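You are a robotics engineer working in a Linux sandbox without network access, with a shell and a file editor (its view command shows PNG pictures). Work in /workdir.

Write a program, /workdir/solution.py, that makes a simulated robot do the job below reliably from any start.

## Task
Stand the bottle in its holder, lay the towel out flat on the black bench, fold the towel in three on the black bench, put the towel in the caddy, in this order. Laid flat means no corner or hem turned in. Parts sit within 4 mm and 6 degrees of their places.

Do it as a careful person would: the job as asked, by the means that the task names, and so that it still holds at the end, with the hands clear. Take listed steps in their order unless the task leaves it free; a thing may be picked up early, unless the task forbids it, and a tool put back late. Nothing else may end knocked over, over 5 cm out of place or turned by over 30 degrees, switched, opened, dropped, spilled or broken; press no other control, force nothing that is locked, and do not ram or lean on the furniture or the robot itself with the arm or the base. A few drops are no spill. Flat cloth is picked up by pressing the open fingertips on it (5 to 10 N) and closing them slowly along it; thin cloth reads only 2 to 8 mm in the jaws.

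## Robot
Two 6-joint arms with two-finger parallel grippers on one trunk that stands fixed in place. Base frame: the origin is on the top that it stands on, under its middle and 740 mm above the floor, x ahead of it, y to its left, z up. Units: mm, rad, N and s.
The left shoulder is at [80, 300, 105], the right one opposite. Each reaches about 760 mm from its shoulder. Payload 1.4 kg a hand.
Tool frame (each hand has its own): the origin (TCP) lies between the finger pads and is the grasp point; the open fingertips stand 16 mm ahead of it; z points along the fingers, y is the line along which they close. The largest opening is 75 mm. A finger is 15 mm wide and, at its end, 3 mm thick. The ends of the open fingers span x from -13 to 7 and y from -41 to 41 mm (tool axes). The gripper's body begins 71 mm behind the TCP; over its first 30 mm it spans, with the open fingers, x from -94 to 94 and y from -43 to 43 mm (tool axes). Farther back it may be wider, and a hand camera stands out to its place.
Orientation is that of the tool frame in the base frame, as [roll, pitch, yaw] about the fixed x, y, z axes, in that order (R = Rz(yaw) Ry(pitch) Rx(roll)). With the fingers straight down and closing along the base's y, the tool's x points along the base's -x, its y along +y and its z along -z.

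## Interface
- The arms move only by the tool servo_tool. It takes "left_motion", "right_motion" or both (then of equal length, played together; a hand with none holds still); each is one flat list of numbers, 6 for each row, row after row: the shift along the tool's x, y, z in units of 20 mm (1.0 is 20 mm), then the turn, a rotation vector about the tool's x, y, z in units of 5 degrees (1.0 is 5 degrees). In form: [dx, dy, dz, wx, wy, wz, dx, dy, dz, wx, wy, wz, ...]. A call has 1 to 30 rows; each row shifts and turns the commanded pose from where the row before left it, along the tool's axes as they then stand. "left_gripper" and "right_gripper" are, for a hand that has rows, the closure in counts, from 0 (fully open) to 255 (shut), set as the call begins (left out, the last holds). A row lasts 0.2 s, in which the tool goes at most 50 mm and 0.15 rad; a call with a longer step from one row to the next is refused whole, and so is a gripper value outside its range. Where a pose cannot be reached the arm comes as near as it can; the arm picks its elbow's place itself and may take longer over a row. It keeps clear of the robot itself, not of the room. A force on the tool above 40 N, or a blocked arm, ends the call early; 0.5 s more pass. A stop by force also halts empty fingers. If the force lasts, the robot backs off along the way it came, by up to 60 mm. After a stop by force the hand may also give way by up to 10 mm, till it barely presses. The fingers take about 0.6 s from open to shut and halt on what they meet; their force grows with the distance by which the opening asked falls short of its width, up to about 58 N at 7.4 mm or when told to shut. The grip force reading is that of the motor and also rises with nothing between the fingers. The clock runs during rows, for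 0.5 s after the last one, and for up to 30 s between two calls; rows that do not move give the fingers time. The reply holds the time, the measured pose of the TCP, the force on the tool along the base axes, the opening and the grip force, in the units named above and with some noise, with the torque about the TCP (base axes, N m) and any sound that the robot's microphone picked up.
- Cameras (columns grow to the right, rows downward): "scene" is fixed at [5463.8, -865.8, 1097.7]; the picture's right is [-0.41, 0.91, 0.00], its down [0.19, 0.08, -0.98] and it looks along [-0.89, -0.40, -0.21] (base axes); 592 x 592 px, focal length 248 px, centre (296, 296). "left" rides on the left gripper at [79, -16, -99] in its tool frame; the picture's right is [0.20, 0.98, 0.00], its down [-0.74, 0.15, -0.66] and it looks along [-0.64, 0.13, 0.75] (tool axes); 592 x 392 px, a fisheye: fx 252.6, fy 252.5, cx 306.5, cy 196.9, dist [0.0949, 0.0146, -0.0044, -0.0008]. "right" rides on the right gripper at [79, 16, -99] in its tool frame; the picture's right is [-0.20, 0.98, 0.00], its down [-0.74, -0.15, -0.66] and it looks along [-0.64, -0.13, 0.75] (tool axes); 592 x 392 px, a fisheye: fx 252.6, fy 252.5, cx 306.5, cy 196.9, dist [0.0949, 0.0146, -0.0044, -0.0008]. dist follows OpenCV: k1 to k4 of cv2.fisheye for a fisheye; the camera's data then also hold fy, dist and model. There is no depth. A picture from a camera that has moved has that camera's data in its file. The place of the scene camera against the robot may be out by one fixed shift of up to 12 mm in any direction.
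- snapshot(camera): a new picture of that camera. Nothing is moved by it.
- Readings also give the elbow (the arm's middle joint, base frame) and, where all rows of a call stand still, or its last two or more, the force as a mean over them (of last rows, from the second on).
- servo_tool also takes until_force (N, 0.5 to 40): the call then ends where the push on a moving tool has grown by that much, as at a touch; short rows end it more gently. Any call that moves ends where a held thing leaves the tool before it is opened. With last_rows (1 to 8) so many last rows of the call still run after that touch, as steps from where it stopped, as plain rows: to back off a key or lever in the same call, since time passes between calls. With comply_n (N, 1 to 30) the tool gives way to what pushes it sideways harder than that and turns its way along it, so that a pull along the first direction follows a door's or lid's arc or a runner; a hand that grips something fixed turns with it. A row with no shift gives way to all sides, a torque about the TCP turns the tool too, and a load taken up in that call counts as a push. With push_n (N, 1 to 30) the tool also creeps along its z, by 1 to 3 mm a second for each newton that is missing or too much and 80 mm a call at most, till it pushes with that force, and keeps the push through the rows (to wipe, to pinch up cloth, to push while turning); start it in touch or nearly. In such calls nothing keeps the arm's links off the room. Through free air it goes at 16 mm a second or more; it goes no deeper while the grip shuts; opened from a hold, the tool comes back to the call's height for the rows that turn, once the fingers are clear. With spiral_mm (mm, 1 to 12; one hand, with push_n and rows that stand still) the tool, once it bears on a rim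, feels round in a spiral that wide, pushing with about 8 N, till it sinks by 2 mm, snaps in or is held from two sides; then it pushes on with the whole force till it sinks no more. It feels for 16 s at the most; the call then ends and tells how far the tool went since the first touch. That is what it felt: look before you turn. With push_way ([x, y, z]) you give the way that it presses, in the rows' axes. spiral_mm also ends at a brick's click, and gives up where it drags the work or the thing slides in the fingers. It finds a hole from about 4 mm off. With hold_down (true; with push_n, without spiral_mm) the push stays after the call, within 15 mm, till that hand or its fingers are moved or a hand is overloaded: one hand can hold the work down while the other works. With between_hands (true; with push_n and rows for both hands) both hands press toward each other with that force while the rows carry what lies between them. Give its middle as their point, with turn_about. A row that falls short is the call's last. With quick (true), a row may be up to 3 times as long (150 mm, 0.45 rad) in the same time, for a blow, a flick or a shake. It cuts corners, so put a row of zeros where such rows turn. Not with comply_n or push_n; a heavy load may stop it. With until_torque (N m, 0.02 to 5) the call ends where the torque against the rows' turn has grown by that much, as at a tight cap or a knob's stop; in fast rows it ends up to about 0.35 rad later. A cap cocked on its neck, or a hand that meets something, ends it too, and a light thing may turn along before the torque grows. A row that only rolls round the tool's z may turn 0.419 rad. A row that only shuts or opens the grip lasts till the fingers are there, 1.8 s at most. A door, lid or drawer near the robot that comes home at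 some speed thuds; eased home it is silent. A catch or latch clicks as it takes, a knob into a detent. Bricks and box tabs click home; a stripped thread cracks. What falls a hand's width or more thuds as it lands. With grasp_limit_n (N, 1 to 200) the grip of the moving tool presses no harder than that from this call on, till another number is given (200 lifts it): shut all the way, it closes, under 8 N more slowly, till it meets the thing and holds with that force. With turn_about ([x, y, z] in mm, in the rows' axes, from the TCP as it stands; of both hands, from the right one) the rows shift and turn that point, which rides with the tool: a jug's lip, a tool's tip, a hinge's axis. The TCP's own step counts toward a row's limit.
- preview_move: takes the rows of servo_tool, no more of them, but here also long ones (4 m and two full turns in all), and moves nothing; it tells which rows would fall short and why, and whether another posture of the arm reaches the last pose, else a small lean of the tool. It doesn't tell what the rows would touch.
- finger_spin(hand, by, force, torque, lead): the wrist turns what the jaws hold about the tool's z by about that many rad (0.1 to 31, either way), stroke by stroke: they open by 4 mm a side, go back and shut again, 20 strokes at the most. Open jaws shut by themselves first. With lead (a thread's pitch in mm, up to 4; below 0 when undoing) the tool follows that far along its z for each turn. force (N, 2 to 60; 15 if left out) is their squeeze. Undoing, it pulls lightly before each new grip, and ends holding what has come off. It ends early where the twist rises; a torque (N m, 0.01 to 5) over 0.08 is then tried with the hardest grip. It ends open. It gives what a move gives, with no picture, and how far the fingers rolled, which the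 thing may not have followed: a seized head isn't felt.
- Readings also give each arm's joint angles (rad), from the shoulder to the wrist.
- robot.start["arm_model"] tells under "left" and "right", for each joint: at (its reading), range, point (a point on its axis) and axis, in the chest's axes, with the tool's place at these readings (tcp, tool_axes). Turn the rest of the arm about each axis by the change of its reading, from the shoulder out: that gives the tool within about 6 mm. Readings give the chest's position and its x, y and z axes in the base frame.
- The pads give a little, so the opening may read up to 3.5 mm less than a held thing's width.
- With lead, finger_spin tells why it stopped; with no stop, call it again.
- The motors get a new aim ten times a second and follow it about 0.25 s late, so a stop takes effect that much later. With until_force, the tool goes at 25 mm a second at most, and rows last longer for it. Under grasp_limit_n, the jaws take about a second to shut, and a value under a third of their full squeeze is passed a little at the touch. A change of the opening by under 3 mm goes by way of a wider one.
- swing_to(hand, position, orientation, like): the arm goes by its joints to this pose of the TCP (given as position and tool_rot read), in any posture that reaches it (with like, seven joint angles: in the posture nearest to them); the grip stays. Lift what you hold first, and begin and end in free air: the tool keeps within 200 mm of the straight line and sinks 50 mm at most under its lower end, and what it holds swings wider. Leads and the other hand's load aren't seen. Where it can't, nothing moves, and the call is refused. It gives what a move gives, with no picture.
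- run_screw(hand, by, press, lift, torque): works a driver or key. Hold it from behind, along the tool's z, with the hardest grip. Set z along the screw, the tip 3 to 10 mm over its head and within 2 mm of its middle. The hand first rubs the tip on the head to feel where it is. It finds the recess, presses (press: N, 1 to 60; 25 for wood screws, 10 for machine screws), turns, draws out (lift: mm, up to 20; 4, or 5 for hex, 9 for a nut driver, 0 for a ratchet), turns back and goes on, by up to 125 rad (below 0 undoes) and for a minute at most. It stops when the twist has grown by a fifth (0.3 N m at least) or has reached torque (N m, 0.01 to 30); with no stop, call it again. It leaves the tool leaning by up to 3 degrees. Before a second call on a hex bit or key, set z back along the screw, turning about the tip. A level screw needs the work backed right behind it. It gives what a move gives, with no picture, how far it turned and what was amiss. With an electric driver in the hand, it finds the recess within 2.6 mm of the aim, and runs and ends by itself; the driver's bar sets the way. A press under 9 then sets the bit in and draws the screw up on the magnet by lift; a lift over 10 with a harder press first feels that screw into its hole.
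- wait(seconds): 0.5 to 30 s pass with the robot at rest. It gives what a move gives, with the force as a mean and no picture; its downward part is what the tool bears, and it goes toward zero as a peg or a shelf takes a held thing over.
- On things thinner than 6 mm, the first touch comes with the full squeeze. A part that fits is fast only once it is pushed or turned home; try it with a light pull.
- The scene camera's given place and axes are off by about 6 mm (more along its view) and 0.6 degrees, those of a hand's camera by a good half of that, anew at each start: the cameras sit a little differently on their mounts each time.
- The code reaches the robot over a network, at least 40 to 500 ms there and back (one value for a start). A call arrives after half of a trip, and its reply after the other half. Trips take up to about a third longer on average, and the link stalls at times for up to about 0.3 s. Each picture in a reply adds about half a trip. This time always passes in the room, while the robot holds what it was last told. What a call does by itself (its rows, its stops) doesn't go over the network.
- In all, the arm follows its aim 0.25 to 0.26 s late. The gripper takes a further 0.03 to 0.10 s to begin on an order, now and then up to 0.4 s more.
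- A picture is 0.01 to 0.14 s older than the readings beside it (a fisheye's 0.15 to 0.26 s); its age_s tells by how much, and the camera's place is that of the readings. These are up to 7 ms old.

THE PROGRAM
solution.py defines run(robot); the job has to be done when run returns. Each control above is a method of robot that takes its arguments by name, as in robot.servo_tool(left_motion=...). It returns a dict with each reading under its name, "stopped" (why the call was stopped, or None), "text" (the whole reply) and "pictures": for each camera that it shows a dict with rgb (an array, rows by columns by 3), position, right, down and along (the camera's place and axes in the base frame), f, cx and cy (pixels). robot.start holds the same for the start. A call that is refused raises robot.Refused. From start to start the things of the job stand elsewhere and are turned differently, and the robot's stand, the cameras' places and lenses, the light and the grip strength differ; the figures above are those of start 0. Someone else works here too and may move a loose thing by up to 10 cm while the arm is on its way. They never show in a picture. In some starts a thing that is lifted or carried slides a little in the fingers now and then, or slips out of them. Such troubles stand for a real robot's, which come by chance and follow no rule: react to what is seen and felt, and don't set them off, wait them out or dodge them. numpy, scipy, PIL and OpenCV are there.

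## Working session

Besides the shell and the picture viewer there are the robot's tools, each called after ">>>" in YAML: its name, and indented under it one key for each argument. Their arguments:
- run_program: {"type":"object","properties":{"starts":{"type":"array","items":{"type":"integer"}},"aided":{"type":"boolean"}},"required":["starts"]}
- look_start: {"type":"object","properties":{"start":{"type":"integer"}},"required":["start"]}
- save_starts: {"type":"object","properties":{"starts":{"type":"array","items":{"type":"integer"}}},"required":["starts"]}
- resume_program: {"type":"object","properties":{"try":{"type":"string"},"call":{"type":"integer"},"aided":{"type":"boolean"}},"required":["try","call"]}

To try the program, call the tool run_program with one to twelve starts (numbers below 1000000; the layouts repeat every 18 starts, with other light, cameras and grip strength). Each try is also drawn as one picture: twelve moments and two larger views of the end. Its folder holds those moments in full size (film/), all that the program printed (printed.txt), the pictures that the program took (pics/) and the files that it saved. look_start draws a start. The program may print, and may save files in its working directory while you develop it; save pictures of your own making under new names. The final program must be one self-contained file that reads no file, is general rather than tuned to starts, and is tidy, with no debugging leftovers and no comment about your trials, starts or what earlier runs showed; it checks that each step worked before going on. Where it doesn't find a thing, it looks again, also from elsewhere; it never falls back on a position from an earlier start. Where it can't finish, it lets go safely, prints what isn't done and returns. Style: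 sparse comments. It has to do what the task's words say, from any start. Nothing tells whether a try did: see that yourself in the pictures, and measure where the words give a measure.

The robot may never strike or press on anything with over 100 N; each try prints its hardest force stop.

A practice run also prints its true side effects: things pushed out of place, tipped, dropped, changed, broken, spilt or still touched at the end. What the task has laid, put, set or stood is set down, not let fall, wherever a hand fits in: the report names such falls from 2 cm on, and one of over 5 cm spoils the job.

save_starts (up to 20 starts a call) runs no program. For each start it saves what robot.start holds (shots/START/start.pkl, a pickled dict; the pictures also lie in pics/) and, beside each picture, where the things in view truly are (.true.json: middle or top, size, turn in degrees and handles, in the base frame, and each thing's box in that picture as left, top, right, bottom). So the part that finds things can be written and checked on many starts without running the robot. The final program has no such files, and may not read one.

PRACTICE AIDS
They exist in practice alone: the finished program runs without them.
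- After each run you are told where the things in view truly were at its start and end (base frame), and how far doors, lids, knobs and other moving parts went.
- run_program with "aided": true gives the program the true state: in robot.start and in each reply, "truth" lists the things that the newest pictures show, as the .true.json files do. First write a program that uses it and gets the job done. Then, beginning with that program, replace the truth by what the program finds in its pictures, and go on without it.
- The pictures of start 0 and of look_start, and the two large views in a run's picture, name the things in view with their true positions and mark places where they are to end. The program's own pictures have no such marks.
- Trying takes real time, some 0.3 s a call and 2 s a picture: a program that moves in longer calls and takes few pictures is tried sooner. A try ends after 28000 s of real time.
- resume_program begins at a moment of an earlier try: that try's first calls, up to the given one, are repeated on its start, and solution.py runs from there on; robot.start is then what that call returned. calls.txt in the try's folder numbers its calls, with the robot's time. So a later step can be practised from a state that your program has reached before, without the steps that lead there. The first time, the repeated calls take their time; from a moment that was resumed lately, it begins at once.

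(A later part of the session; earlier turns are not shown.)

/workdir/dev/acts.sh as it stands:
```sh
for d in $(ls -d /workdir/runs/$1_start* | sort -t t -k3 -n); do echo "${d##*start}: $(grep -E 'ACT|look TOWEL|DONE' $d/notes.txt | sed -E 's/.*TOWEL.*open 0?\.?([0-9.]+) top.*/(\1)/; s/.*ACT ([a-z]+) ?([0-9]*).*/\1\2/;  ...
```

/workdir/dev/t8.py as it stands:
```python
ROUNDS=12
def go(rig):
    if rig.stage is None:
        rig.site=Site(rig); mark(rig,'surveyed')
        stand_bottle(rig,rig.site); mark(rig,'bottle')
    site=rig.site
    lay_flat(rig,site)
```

>>> run_program:
  starts: [0,2,3,5,7,8,13,16]
  aided: true

```text
start 0: the program ran to its end; ended at 421 s after 219 calls; force stops 0; side effects: none; picture: runs/043_start0/film.png
truly, at the start (base frame, mm): towel middle [386.0, -12.0, 12.0], its own corners [[404.0, -58.0, 2.0], [459.0, -6.0, 1.0], [274.0, 15.0, 1.0], [295.0, -132.0, 1.0]], 36% lying open; black bench top [175.0, 300.0, 0.0], turned 90.0 degrees; caddy top [315.0, 600.0, 4.0], turned 90.0 degrees; caddy middle [315.0, 630.0, 21.0], turned 90.0 degrees
truly, at the end (base frame, mm): towel middle [324.0, 6.0, 2.0], its own corners [[437.0, -142.0, 1.0], [430.0, 151.0, 3.0], [182.0, 151.0, 1.0], [177.0, -130.0, 7.0]], 90% lying open; black bench top [175.0, 300.0, 0.0], turned 90.0 degrees; caddy top [315.0, 600.0, 4.0], turned 90.0 degrees
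TROUBLE the towel does not lie flat

start 2: the program ran to its end; ended at 336 s after 176 calls; force stops 0; side effects: none; picture: runs/043_start2/film.png
truly, at the start (base frame, mm): lens cleaner bottle middle [423.0, 70.0, 53.0], turned 75.0 degrees; towel middle [119.0, -116.0, 14.0], its own corners [[84.0, -51.0, 1.0], [49.0, -119.0, 1.0], [236.0, -140.0, 1.0], [206.0, -3.0, 1.0]], 35% lying open; black bench top [275.0, -300.0, 0.0], turned -90.0 degrees; caddy top [135.0, -600.0, 4.0], turned -90.0 degrees; caddy middle [135.0, -630.0, 21.0], turned -90.0 degrees
truly, at the end (base frame, mm): towel middle [304.0, 2.0, 1.0], its own corners [[158.0, 148.0, 10.0], [157.0, -144.0, 3.0], [454.0, -143.0, 1.0], [448.0, 152.0, 1.0]], 99% lying open; black bench top [275.0, -300.0, 0.0], turned -90.0 degrees; caddy top [135.0, -600.0, 4.0], turned -90.0 degrees
towel: a move was stopped (out of reach)

start 3: the program ran to its end; ended at 467 s after 235 calls; force stops 0; side effects: none; picture: runs/043_start3/film.png
truly, at the start (base frame, mm): towel middle [292.0, -21.0, 15.0], its own corners [[326.0, -70.0, 3.0], [370.0, -13.0, 1.0], [182.0, 22.0, 1.0], [166.0, -104.0, 1.0]], 35% lying open; black bench top [75.0, 250.0, 0.0], turned 90.0 degrees; caddy top [215.0, 550.0, 4.0], turned 90.0 degrees; caddy middle [215.0, 580.0, 21.0], turned 90.0 degrees
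truly, at the end (base frame, mm): towel middle [254.0, 12.0, 2.0], its own corners [[155.0, -139.0, 3.0], [147.0, 136.0, 19.0], [380.0, 158.0, 18.0], [399.0, -124.0, 14.0]], 88% lying open; black bench top [75.0, 250.0, 0.0], turned 90.0 degrees; caddy top [215.0, 549.0, 4.0], turned 90.0 degrees
bottle: a move was stopped (stopped in row 5 (left hand): the held thing left the tool; the commanded pose is now the measured one)
TROUBLE the towel does not lie flat

start 5: the program ran to its end; ended at 391 s after 190 calls; force stops 0; side effects: none; picture: runs/043_start5/film.png
truly, at the start (base frame, mm): lens cleaner bottle middle [422.0, 44.0, 53.0], turned -133.0 degrees; towel middle [147.0, -73.0, 16.0], its own corners [[115.0, -23.0, 3.0], [58.0, -72.0, 1.0], [248.0, -126.0, 1.0], [253.0, 22.0, 2.0]], 34% lying open; black bench top [275.0, -300.0, 0.0], turned -90.0 degrees; caddy top [135.0, -600.0, 4.0], turned -90.0 degrees; caddy middle [135.0, -630.0, 21.0], turned -90.0 degrees
truly, at the end (base frame, mm): towel middle [326.0, 4.0, 1.0], its own corners [[468.0, 155.0, 1.0], [474.0, -139.0, 8.0], [182.0, -148.0, 9.0], [176.0, 148.0, 5.0]], 99% lying open; black bench top [275.0, -300.0, 0.0], turned -90.0 degrees; caddy top [135.0, -600.0, 4.0], turned -90.0 degrees

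start 7: the program ran to its end; ended at 416 s after 213 calls; force stops 0; side effects: none; picture: runs/043_start7/film.png
truly, at the start (base frame, mm): towel middle [239.0, -34.0, 13.0], its own corners [[261.0, -75.0, 6.0], [328.0, -27.0, 1.0], [154.0, 84.0, 3.0], [114.0, -118.0, 1.0]], 34% lying open; black bench top [75.0, 250.0, 0.0], turned 90.0 degrees; caddy top [215.0, 550.0, 4.0], turned 90.0 degrees; caddy middle [215.0, 580.0, 21.0], turned 90.0 degrees
truly, at the end (base frame, mm): towel middle [245.0, 3.0, 4.0], its own corners [[397.0, -135.0, 1.0], [352.0, 146.0, 1.0], [150.0, 145.0, 1.0], [134.0, -136.0, 11.0]], 81% lying open; black bench top [75.0, 250.0, 0.0], turned 90.0 degrees; caddy top [215.0, 550.0, 4.0], turned 90.0 degrees
TROUBLE the towel does not lie flat

start 8: the program ran to its end; ended at 232 s after 115 calls; force stops 0; side effects: care towel on the floor; picture: runs/043_start8/film.png
truly, at the start (base frame, mm): towel middle [210.0, 61.0, 14.0], its own corners [[244.0, 12.0, 9.0], [291.0, 69.0, 1.0], [102.0, 110.0, 1.0], [118.0, -50.0, 1.0]], 35% lying open; black bench top [125.0, 300.0, 0.0], turned 90.0 degrees; caddy top [265.0, 600.0, 4.0], turned 90.0 degrees; caddy middle [265.0, 630.0, 21.0], turned 90.0 degrees
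truly, at the end (base frame, mm): towel middle [560.0, 83.0, -733.0], its own corners [[500.0, 264.0, -736.0], [510.0, 94.0, -729.0], [646.0, -50.0, -728.0], [687.0, 149.0, -739.0]], 64% lying open; black bench top [125.0, 300.0, 0.0], turned 90.0 degrees; caddy top [265.0, 600.0, 4.0], turned 90.0 degrees; caddy middle [265.0, 630.0, 21.0], turned 90.0 degrees
towel: the towel slipped out of the fingers
TROUBLE the towel is not to be seen on the bench

start 13: the program ran to its end; ended at 235 s after 112 calls; force stops 0; side effects: none; picture: runs/043_start13/film.png
truly, at the start (base frame, mm): towel middle [373.0, 45.0, 13.0], its own corners [[397.0, -24.0, 1.0], [461.0, 27.0, 1.0], [272.0, 104.0, 1.0], [260.0, -50.0, 1.0]], 38% lying open; black bench top [175.0, 300.0, 0.0], turned 90.0 degrees; caddy top [315.0, 600.0, 4.0], turned 90.0 degrees; caddy middle [315.0, 630.0, 21.0], turned 90.0 degrees
truly, at the end (base frame, mm): towel middle [319.0, -1.0, 2.0], its own corners [[171.0, -145.0, 11.0], [176.0, 145.0, 8.0], [469.0, 138.0, 1.0], [458.0, -152.0, 12.0]], 99% lying open; black bench top [175.0, 300.0, 0.0], turned 90.0 degrees; caddy top [315.0, 600.0, 4.0], turned 90.0 degrees

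start 16: the program ran to its end; ended at 513 s after 229 calls; force stops 0; side effects: none; picture: runs/043_start16/film.png
truly, at the start (base frame, mm): towel middle [335.0, 38.0, 15.0], its own corners [[373.0, 24.0, 4.0], [407.0, 93.0, 1.0], [232.0, 58.0, 1.0], [259.0, -45.0, 1.0]], 32% lying open; black bench top [125.0, 300.0, 0.0], turned 90.0 degrees; caddy top [265.0, 600.0, 4.0], turned 90.0 degrees; caddy middle [265.0, 630.0, 21.0], turned 90.0 degrees
truly, at the end (base frame, mm): towel middle [275.0, -2.0, 2.0], its own corners [[392.0, 122.0, 1.0], [147.0, 135.0, 12.0], [138.0, -142.0, 13.0], [413.0, -146.0, 1.0]], 94% lying open; black bench top [125.0, 300.0, 0.0], turned 90.0 degrees; caddy top [265.0, 600.0, 4.0], turned 90.0 degrees
towel: a move was stopped (out of reach)
TROUBLE the towel does not lie flat
```

```bash
cd /workdir/dev; sh acts.sh 043
```

```text
0: (36) open (92) slide (93) again42 (89) again35 (87) again38 (87) wipe30 (97) slide (97) again28 (91) wipe28 (91) wipe28 (89) wipe32 (87) slide 
2: (35) open (95) slide (96) wipe14 (96) wipe13 (97) wipe13 (97) nudge12 (98) nudge9 (98) again11 (99) wipe9 (99) wipe8 (99) 
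3: (35) open (87) slide (87) slide (88) slide (87) slide (87) slide (87) again46 (89) slide (88) slide (88) slide (88) slide (88) slide 
5: (34) open (8) slide (86) again58 (91) slide (92) again75 (98) wipe11 (98) slide (98) wipe12 (99) wipe9 (99) wipe11 (99) 
7: (34) open (88) slide (87) slide (85) slide (84) slide (83) slide (82) slide (82) slide (81) slide (81) slide (81) slide (81) slide 
8: (35) open 
13: (38) open (86) slide (87) again51 (99) wipe9 (99) 
16: (32) open (83) slide (86) slide (87) slide (87) slide (87) slide (85) again39 (95) slide (94) wipe40 (93) slide (94) slide (94) again39 
```

```bash
cd /workdir/dev; wc -l p*_*.py devlib.py t8.py off.py; cat p1_core.py
```

```text
  534 p1_core.py
  220 p2_sight.py
  137 p2_towel.py
  292 p3_bottle.py
  301 p4_cloth.py
   71 devlib.py
    7 t8.py
   43 off.py
 1605 total
import cv2
import numpy as np
from scipy.ndimage import gaussian_filter1d, maximum_filter1d

HANDS = ("left", "right")
SIDE = {"left": 1.0, "right": -1.0}
JOINTS = [0, 1, 3, 4, 5, 6]
DEG = np.pi / 180
UP = np.array([0.0, 0.0, 1.0])
TIP = np.array([0.0, 0.0, 16.0])
OPENING = 75.0
MAST_RADIUS = 50.0
ROW = np.repeat([20.0, 5 * DEG], 3)


class Trouble(Exception):
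    """A step cannot be done."""


# ---------------------------------------------------------------- geometry

def turn(vector):
    return cv2.Rodrigues(np.asarray(vector, float))[0]


def turn_of(matrix):
    return cv2.Rodrigues(matrix)[0].ravel()


def squared(matrix):
    u, _, vt = np.linalg.svd(np.asarray(matrix, float))
    return u @ vt


def norm(v):
    return np.linalg.norm(v, axis=-1)


def unit(v):
    return v / (norm(v)[..., None] + 1e-12)


def at(xy, z):
    return np.array([xy[0], xy[1], z], float)


def heading(v):
    return np.arctan2(v[1], v[0])


def way(angle):
    return np.array([np.cos(angle), np.sin(angle)])


def wrapped(angle, period=2 * np.pi):
    return (angle + period / 2) % period - period / 2


def facing(yaw, lean=0.0, bank=0.0):
    """Fingers down and closing across the heading yaw; lean swings their tips toward it."""
    return turn([0, 0, yaw]) @ turn([0, -lean, 0]) @ turn([bank, 0, 0]) @ np.diag([-1.0, 1.0, -1.0])


class Arm:
    """Kinematics of one arm. A pose is (fingertip point, tool axes)."""

    SAG = np.array([0, 0.08, 0.32, 0.15, 0, 0]) * DEG
    BULK = np.array([(0, side * y, z, r) for side in (-1, 1) for y, z, r in ((40, -5, 8), (48, -55, 20), (50, -100, 35))]
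                    + [(79, 0, -115, 30)])  # balls round the open hand, from the fingertips in tool axes
    STIFFNESS = np.array([80, 80, 80, 10, 10, 10]) * 1000.0

    def __init__(self, start, hand):
        model, chest = start["arm_model"][hand], np.array(start["chest position"])
        self.zero = np.array(model["at"])[JOINTS]
        self.limits = np.array(model["range"])[JOINTS]
        self.points = np.array(model["point"])[JOINTS] + chest
        self.axes = unit(np.array(model["axis"])[JOINTS])
        self.tool = squared(np.array(model["tool_axes"]).T)
        self.tip = np.array(model["tcp"]) + chest + self.tool @ TIP
        self.base = self.points[0, :2]
        picture = start["pictures"][hand]
        lens = squared(np.array([picture[k] for k in ("right", "down", "along")]).T)
        self.mount = self.tool.T @ (picture["position"] - self.tip), self.tool.T @ lens
        self.tint = np.ones(3, np.float32)  # gains that take the colour cast out of the camera
        self.errors = np.zeros(18)  # joint offsets; the camera's shift and turn; the base's shift and turn

    def chain(self, q, as_read=False):
        base = np.zeros(6) if as_read else self.errors[12:]
        R, points, axes = turn(base[3:]), [], []
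        t = base[:3] + self.points[0] - R @ self.points[0]
        for point, axis, angle in zip(self.points, self.axes, q - self.zero):
            points.append(R @ point + t)
            axes.append(R @ axis)
            R = R @ turn(axis * angle)
            t = points[-1] - R @ point
        return R @ self.tip + t, R @ self.tool, np.array(points), np.array(axes)

    def pose(self, q):
        return self.chain(q)[:2]

    def reported(self, read):
        """The TCP and tool axes that the robot reports at these joint readings."""
        tip, R = self.chain(read, as_read=True)[:2]
        return tip - R @ TIP, R

    def camera(self, q):
        tip, R = self.pose(q)
        return tip + R @ (self.mount[0] + self.errors[6:9]), R @ turn(self.errors[9:12]) @ self.mount[1]

    def error(self, q):
        """True joint angles less the read ones: offsets, and sag under the arm's weight."""
        _, R, P, A = self.chain(q)
        centres = np.vstack([(P[1:4] + P[2:5]) / 2, P[5], P[5] + R @ [10, 0, 40]])
        weights = np.triu(np.ones((6, 5)), -1) * [12.8, 9.8, 3.9, 3.9, 6.9]
        levers = (weights @ centres - weights.sum(1)[:, None] * P) / 1000
        return self.errors[:6] + self.SAG * (levers[:, 0] * A[:, 1] - levers[:, 1] * A[:, 0])

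    def pushing(self, q, force):
        """The aim for the soft joints that makes the fingertips push with this force at q."""
        tip, _, P, A = self.chain(q)
        return q + np.cross(A, tip - P) @ force / self.STIFFNESS

    def mast_gap(self, q):
        tip, R, P, _ = self.chain(q)
        hand = norm((tip + self.BULK[:, :3] @ R.T)[:, :2]) - self.BULK[:, 3]
        links = norm(np.vstack([np.linspace(P[2], P[3], 6), P[4:]])[:, :2]) - 40
        return min(hand.min(), links.min()) - MAST_RADIUS

    def solve(self, pose, seed=None, margin=0.04):
        """True joint angles for a pose, or None."""
        if seed is None:
            bearing = heading(pose[0][:2] - self.base) * self.axes[0, 2]
            seed = np.r_[bearing, 0.4, 1.6, 0.9, 1.57, 0]
        q = np.array(seed, float)
        low, high = (self.limits + self.error(q)[:, None] + [margin, -margin]).T
        for _ in range(40):
            tip, R, P, A = self.chain(q)
            miss = np.r_[pose[0] - tip, 200 * turn_of(pose[1] @ R.T)]
            if norm(miss) < 0.1:
                return q
            J = np.vstack([np.cross(A, tip - P).T, 200 * A.T])
            step = np.linalg.solve(J.T @ J + 30 * np.eye(6), J.T @ miss)
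            q, last = np.clip(q + step / max(1, abs(step).max() / 0.5), low, high), q
            if norm(q - last) < 1e-4:
                break
        return None


# ---------------------------------------------------------------- pictures

class View:
    """One picture of a hand's fisheye camera, placed by the calibrated arm."""

    # The fingers and the body in the left camera, with a margin, as (shut, open); mirrored for the right one.
    GRIPPER = np.array([[[(304, 143), (320, 150), (315, 325), (180, 320), (205, 265), (226, 242)],
                         [(236, 132), (252, 140), (226, 325), (140, 345), (104, 268), (120, 238)]],
                        [[(298, 160), (314, 145), (330, 156), (392, 262), (412, 325), (295, 325)],
                         [(356, 175), (376, 158), (392, 168), (470, 262), (492, 322), (343, 330)]],
                        [[(172, 312), (295, 305), (312, 292), (440, 325), (440, 400), (175, 400)],
                         [(140, 335), (295, 312), (312, 290), (492, 310), (448, 400), (175, 400)]]]) - [306.5, 196.9]

    def __init__(self, picture, hand, arm, read, width):
        self.raw, self.hand, self.arm, self.read = np.asarray(picture["rgb"]), hand, arm, read
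        self.focal = np.array([picture["f"], picture["fy"]])
        self.centre = np.array([picture["cx"], picture["cy"]])
        self.dist = picture["dist"]
        self.play = np.zeros(6)
        free = np.zeros(self.raw.shape[:2], np.uint8)
        cv2.circle(free, tuple(int(c) for c in self.centre), int(1.21 * self.focal[0]), 1, -1)
        self.lens = free > 0
        for shut, wide in self.GRIPPER * [SIDE[hand], 1] * self.focal / 252.6 + self.centre:
            cv2.fillPoly(free, [(shut + (wide - shut) * width / OPENING).astype(np.int32)], 0)
        self.free = free > 0
        self.place()

    @property
    def rgb(self):
        return self.raw * self.arm.tint

    def place(self):
        self.q = self.read + self.arm.error(self.read) + self.play
        self.eye, self.axes = self.arm.camera(self.q)

    def bent(self, angle):
        k, a = self.dist, np.minimum(angle, 1.5) ** 2
        return angle * (1 + a * (k[0] + a * (k[1] + a * (k[2] + a * k[3]))))

    def pixel(self, points):
        local = (np.asarray(points, float) - self.eye) @ self.axes
        angle = np.arctan2(norm(local[..., :2]), local[..., 2])
        return self.centre + self.focal * unit(local[..., :2]) * self.bent(angle)[..., None]

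    def local_ray(self, pixels):
        m = (np.asarray(pixels, float) - self.centre) / self.focal
        table = np.linspace(0, 1.5, 600)
        angle = np.interp(norm(m), self.bent(table), table)[..., None]
        return np.concatenate([unit(m) * np.sin(angle), np.cos(angle)], -1)

    def ray(self, pixels):
        return self.local_ray(pixels) @ self.axes.T

    def ground(self, pixels, z=0.0):
        ray = self.ray(pixels)
        return self.eye + ray * ((z - self.eye[2]) / np.minimum(ray[..., 2:], -1e-3))

    def sample(self, image, points):
        uv = self.pixel(points).astype(np.float32)
        flat = uv.reshape(-1, uv.shape[-2], 2)
        out = cv2.remap(np.asarray(image, np.float32), flat, None, cv2.INTER_LINEAR)
        return out.reshape(uv.shape[:-1] + image.shape[2:])


def grid(x0, x1, y0, y1, step, z=0.0):
    X, Y = np.meshgrid(np.arange(x0, x1, step), np.arange(y0, y1, step), indexing="ij")
    return np.stack([X, Y, np.full(X.shape, z)], -1).astype(float)


def blur(image, sigma):
    return cv2.GaussianBlur(np.asarray(image, np.float32), (0, 0), sigma)


def disc(radius):
    return cv2.getStructuringElement(cv2.MORPH_ELLIPSE, (2 * radius + 1, 2 * radius + 1))


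def shrunk(mask, radius):
    return cv2.erode(mask.astype(np.uint8), disc(radius)) > 0


def grown(mask, radius):
    return cv2.dilate(mask.astype(np.uint8), disc(radius)) > 0


# ---------------------------------------------------------------- self-calibration

GRAIN = grid(-160, 680, -760, 760, 2.0)


def bench_grain(view):
    """The bench's faint mottling seen from above, and where it shows."""
    smooth = blur(view.rgb, 1.2) + 4
    level = np.log(smooth.mean(2))
    slope = np.hypot(*np.gradient(level))
    plain = view.free & (smooth.max(2) < 1.42 * smooth.min(2)) & (smooth.mean(2) < 160) & (slope < 0.022)
    near = norm(GRAIN - view.eye) ** 2 < 1000 * view.eye[2]
    mask = ((view.sample(shrunk(plain, 2), GRAIN) > 0.99) & near).astype(np.float32)
    level = view.sample(np.log(view.rgb.mean(2) + 4), GRAIN) * mask
    grain = blur(level, 1) / (blur(mask, 1) + 1e-4) - blur(level, 5) / (blur(mask, 5) + 1e-4)
    grain = np.clip(grain, -0.04, 0.04) * mask
    return grain / (np.sqrt(blur(grain ** 2, 8) / (blur(mask, 8) + 1e-3)) + 0.002), mask


def match_grain(first, second, reach, half=20):
    """Pairs of bench points at which two views show the same patch."""
    (a, mask_a), (b, mask_b) = first, second
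    shared = cv2.blur(mask_a * mask_b, (2 * half, 2 * half))
    edge, pairs = half + reach, []
    for x in range(edge, a.shape[0] - edge, half):
        for y in range(edge, a.shape[1] - edge, half):
            if shared[x, y] < 0.6:
                continue
            fit = cv2.matchTemplate(b[x - edge:x + edge, y - edge:y + edge],
                                    a[x - half:x + half, y - half:y + half], cv2.TM_CCORR_NORMED)
            _, peak, _, (j, i) = cv2.minMaxLoc(fit)
            if peak > 0.5 and 0 < i < 2 * reach and 0 < j < 2 * reach:
                sides = np.array([[fit[i - 1, j], fit[i + 1, j]], [fit[i, j - 1], fit[i, j + 1]]])
                fine = (sides[:, 1] - sides[:, 0]) / (4 * peak - 2 * sides.sum(1) + 1e-9)
                pairs.append((GRAIN[x, y], GRAIN[x, y] + at(2 * (fine + [i - reach, j - reach]), 0)))
    return np.array(pairs).reshape(-1, 2, 3)


def cross_matrix(vectors):
    return np.cross(np.eye(3), vectors[..., None, :])


class Calibration:
    """Fits the arms' errors so that all views agree on the bench's mottling."""

    SPREAD = np.repeat([1.5 * DEG, 3.0, 0.4 * DEG, 4.0, 0.5 * DEG], [6, 3, 3, 3, 3])
    PLAY = 0.15 * DEG

    def __init__(self, views):
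        self.views, self.values = list(views), np.zeros(36 + 6 * len(views))
        for reach in (36, 12, 4):
            self.grains, self.links = [], []
            for i in range(len(views)):
                self.link(i, reach)
            self.agreed = self.adjust(reach, 12)

    def add(self, view):
        self.views.append(view)
        self.values = np.r_[self.values, np.zeros(6)]
        self.link(len(self.views) - 1, 8)
        self.adjust(4, 5)

    def link(self, i, reach):
        a = self.views[i]
        self.grains.append(bench_grain(a))
        for j, b in enumerate(self.views[:min(i, 20)]):
            pairs = match_grain(self.grains[i], self.grains[j], reach)
            if len(pairs) >= 3:
                self.links.append((i, j, unit(pairs[:, 0] - a.eye) @ a.axes, unit(pairs[:, 1] - b.eye) @ b.axes))

    def motion(self, i):
        """Which values move the camera of view i, and how."""
        view = self.views[i]
        _, R, P, A = view.arm.chain(view.q)
        joints = np.vstack([np.cross(A, view.eye - P).T, A.T])
        base = np.eye(6)
        base[:3, 3:] = -cross_matrix(view.eye - P[0])
        index = np.r_[18 * HANDS.index(view.hand) + np.arange(18), 36 + 6 * i + np.arange(6)]
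        return index, np.hstack([joints, np.kron(np.eye(2), R), base, joints])

    def adjust(self, reach, rounds):
        spread = np.r_[self.SPREAD, self.SPREAD, np.full(len(self.values) - 36, self.PLAY)]
        for k in range(rounds):
            motions = [self.motion(i) for i in range(len(self.views))]
            H, slope, agreed = np.diag(spread ** -2.0), self.values / spread ** 2, 0
            tolerance = max(0.7, reach * 0.5 * 0.65 ** k) / 250
            for i, j, rays_a, rays_b in self.links:
                a, b = self.views[i], self.views[j]
                rays = rays_a @ a.axes.T
                drops = -rays * (a.eye[2] / rays[:, 2:])
                slide = np.eye(3) - (rays / rays[:, 2:])[:, :, None] * UP
                seen = a.eye + drops - b.eye
                along = unit(seen)
                across = (np.eye(3) - along[:, :, None] * along[:, None]) / norm(seen)[:, None, None]
                by_a = across @ np.concatenate([slide, -slide @ cross_matrix(drops)], 2)
                by_b = np.concatenate([-across, cross_matrix(along)], 2)
                J = np.hstack([by_a.reshape(-1, 6) @ motions[i][1], by_b.reshape(-1, 6) @ motions[j][1]])
                index = np.r_[motions[i][0], motions[j][0]]
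                miss = along - rays_b @ b.axes.T
                weight = np.repeat((tolerance / (tolerance ** 2 + norm(miss) ** 2)) ** 2, 3)
                np.add.at(H, np.ix_(index, index), J.T @ (J * weight[:, None]))
                np.add.at(slope, index, J.T @ (weight * miss.ravel()))
                agreed += np.sum(norm(miss) < 1 / 250)
            self.values = self.values - np.linalg.solve(H, slope)
            for view, (index, _) in zip(self.views, motions):
                view.arm.errors, view.play = np.split(self.values[index], [18])
                view.place()
        return agreed


# ---------------------------------------------------------------- motion

def between(a, b, t):
    return a[0] + (b[0] - a[0]) * t, turn(turn_of(b[1] @ a[1].T) * t) @ a[1]


def steps_for(a, b, pace):
    shift = (b[0] - b[1] @ TIP) - (a[0] - a[1] @ TIP)
    return max(norm(shift) / pace, norm(b[0] - a[0]) / pace, norm(turn_of(b[1] @ a[1].T)) / 0.13)


class Rig:
    """Both arms, moved and read in calibrated coordinates."""

    def __init__(self, robot):
        self.robot, self.now = robot, robot.start
        self.arms = {hand: Arm(robot.start, hand) for hand in HANDS}
        self.sent = {hand: self.read(hand) for hand in HANDS}  # joint readings last asked for
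        self.adrift = set(HANDS)  # hands whose commanded pose is only roughly known
        self.calibration = None

    def read(self, hand):
        return np.array(self.now[hand + "_joint angles"])[JOINTS]

    def joints(self, hand):
        return self.read(hand) + self.arms[hand].error(self.read(hand))

    def aim(self, hand):
        return self.sent[hand] + self.arms[hand].error(self.sent[hand])

    def pose(self, hand):
        return self.arms[hand].pose(self.joints(hand))

    def width(self, hand):
        return self.now[hand + "_gripper_width"]

    def force(self, hand):
        return np.array(self.now[hand + "_ft_force"])

    def look(self, hand, learn=False):
        picture = self.robot.snapshot(camera=hand)["pictures"][hand]
        view = View(picture, hand, self.arms[hand], self.read(hand), self.width(hand))
        if learn:
            self.calibration.add(view)
        return view

    def send(self, rows, widths=None, **options):
        """Play rows of (shift in mm, turn in rad); tells why they stopped, if they did."""
        count = max([len(r) for r in rows.values()] + [1])
        hands = set(rows) | set(widths or ())
        for first in range(0, count, 30):
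            call = dict(options)
            for hand in hands:
                block = np.zeros((min(30, count - first), 6))
                part = np.reshape(rows.get(hand, []), (-1, 6))[first:first + 30]
                block[:len(part)] = part / ROW
                call[hand + "_motion"] = block.ravel().tolist()
                if widths and hand in widths:
                    call[hand + "_gripper"] = int(round(255 * np.clip(1 - widths[hand] / OPENING, 0, 1)))
            self.now = self.robot.servo_tool(**call)
            if self.now["stopped"] or "out of reach" in self.now["text"]:
                return self.now["stopped"] or "out of reach"
        return None

    def rows(self, hand, path):
        arm = self.arms[hand]
        poses = [arm.reported(read) for read in [self.sent[hand]] + [q - arm.error(q) for q in path]]
        return np.array([np.r_[Ra.T @ (b - a), turn_of(Ra.T @ Rb)] for (a, Ra), (b, Rb) in zip(poses, poses[1:])])

    def play(self, paths, widths=None, still=0, **options):
        """Follow lists of true joint angles."""
        rows = {}
        for hand, path in paths.items():
            rows[hand] = np.vstack([self.rows(hand, path), np.zeros((still, 6))])
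            self.sent[hand] = path[-1] - self.arms[hand].error(path[-1])
        stopped = self.send(rows, widths, **options)
        if stopped:
            self.sent.update({hand: self.read(hand) for hand in paths})
            self.adrift |= set(paths)
            raise Trouble(f"a move was stopped ({stopped})")

    def grip(self, widths, rows=4, **options):
        self.send({hand: np.zeros((rows, 6)) for hand in widths}, widths, **options)

    def clear(self, routes, slack=10):
        """Whether the hands can go through these poses, even if they miss the last ones by the slack."""
        rows = {}
        for hand, route in routes.items():
            point, R = route[-1]
            misses = [(point + at(way(k * 60 * DEG) * slack * [1, SIDE[hand]], 0), R) for k in range(6)]
            joints = [self.arms[hand].solve(pose, margin=0.01) for pose in route + misses]
            if any(q is None for q in joints):
                return False
            path = list(np.linspace(self.aim(hand), joints[0], 9)[1:]) + joints[1:]
            rows[hand + "_motion"] = (self.rows(hand, path) / ROW).ravel().tolist()
        try:
            return "every row is in reach" in self.robot.preview_move(**rows)["text"]
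        except self.robot.Refused:
            return False

    def anchor(self, hands):
        """Rows are relative, so after a stop the commanded pose is set anew, in free air."""
        for hand in sorted(self.adrift & set(hands)):
            tcp, R = self.arms[hand].reported(self.read(hand))
            rpy = [np.arctan2(R[2, 1], R[2, 2]), -np.arcsin(R[2, 0]), np.arctan2(R[1, 0], R[0, 0])]
            read = self.read(hand)
            try:
                self.now = self.robot.swing_to(hand=hand, position=tcp.tolist(), orientation=[float(a) for a in rpy],
                                               like=np.insert(read, 2, 0).tolist())
            except self.robot.Refused:
                continue
            self.sent[hand] = read
            self.adrift.discard(hand)

    def arcs(self, goals, pace=42):
        count = 1
        for hand, goal in goals.items():
            poses = [self.arms[hand].pose(q) for q in np.linspace(self.aim(hand), goal, 13)]
            count = max(count, int(12 * max(steps_for(a, b, pace) for a, b in zip(poses, poses[1:]))) + 1)
        return {hand: list(np.linspace(self.aim(hand), goal, count + 1)[1:]) for hand, goal in goals.items()}

    def swing(self, goals, widths=None, pace=42, still=0):
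        """Go to true joint angles through free air, straight in joint space."""
        self.anchor(goals)
        if widths or any(abs(goal - self.aim(hand)).max() > 1e-3 for hand, goal in goals.items()):
            self.play(self.arcs(goals, pace), widths, still)

    def plan(self, routes, pace=30, starts=None):
        """Joint paths along straight lines through each hand's poses, or None if out of reach."""
        starts = starts or {hand: self.aim(hand) for hand in routes}
        chains = {hand: [self.arms[hand].pose(starts[hand])] + list(route) for hand, route in routes.items()}
        paths = {hand: [starts[hand]] for hand in routes}
        for k in range(len(next(iter(routes.values())))):
            count = int(max(steps_for(c[k], c[k + 1], pace) for c in chains.values())) + 1
            for hand, chain in chains.items():
                for t in np.arange(1, count + 1) / count:
                    q = self.arms[hand].solve(between(chain[k], chain[k + 1], t), paths[hand][-1], 0.0)
                    if q is None:
                        return None
                    paths[hand].append(q)
        return {hand: path[1:] for hand, path in paths.items()}

    def lag(self, hand):
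        """How far friction and load keep the joints behind their aim."""
        return np.clip(self.aim(hand) - self.joints(hand), -2 * DEG, 2 * DEG)

    def move(self, routes, pace=30, widths=None, still=0, exact=False, **options):
        """Follow straight lines; an exact move makes up for the present lag."""
        lags = {hand: self.lag(hand) * exact for hand in routes}
        paths = self.plan(routes, pace, {hand: self.aim(hand) - lags[hand] for hand in routes})
        if paths is None:
            raise Trouble("a place is out of reach")
        self.play({hand: [q + lags[hand] for q in path] for hand, path in paths.items()}, widths, still, **options)

    def settle(self, poses, within=2.0):
        for _ in range(3):
            off = {hand: [pose] for hand, pose in poses.items() if norm(self.pose(hand)[0] - pose[0]) > within}
            if off:
                self.move(off, 15, still=1, exact=True)


OVER_MIDDLE = np.array([0.2, -0.2, 1.27, 1.43, 1.05, 1.62])
OVER_SIDE = np.array([-0.45, -0.15, 1.15, 1.43, 1.97, -1.95])
OVERVIEW = np.array([-0.35, -0.3, 1.35, 1.43, 1.1, 1.95])
PARKED = np.array([0.1, -0.1, 1.45, 1.25, 1.57, 0.0])
ASIDE = np.array([-0.6, -0.1, 1.45, 1.25, 1.57, 0.0])
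TOUR = [OVER_MIDDLE, np.array([-0.63, -0.72, 2.46, 1.33, 0.28, 1.17]), np.array([-0.01, 0.44, 1.46, 1.2, 0.17, 0.5]),
        np.array([0.9, -0.37, 1.85, 1.25, 1.61, -1.48]), OVER_SIDE]


def balance(rig):
    for hand, arm in rig.arms.items():
        bench = [view.sample(view.raw, GRAIN)[mask > 0][::20]
                 for view, (_, mask) in zip(rig.calibration.views, rig.calibration.grains) if view.hand == hand]
        colours = np.vstack(bench) + 1
        arm.tint = np.median(colours.mean(1, keepdims=True) / colours, 0)


def survey(rig):
    """Look from several postures, calibrate, and return the views."""
    rig.swing({hand: PARKED for hand in HANDS})
    views = []
    for goals in list(zip(TOUR, TOUR[::-1])) + [(OVERVIEW, OVERVIEW)]:
        rig.swing(dict(zip(HANDS, goals)), still=2)
        views += [rig.look(hand) for hand in HANDS]
    rig.swing({hand: PARKED for hand in HANDS})
    rig.calibration = Calibration(views)
    if rig.calibration.agreed < 60:
        raise Trouble("the cameras could not be calibrated on the bench")
    balance(rig)
    return views
```

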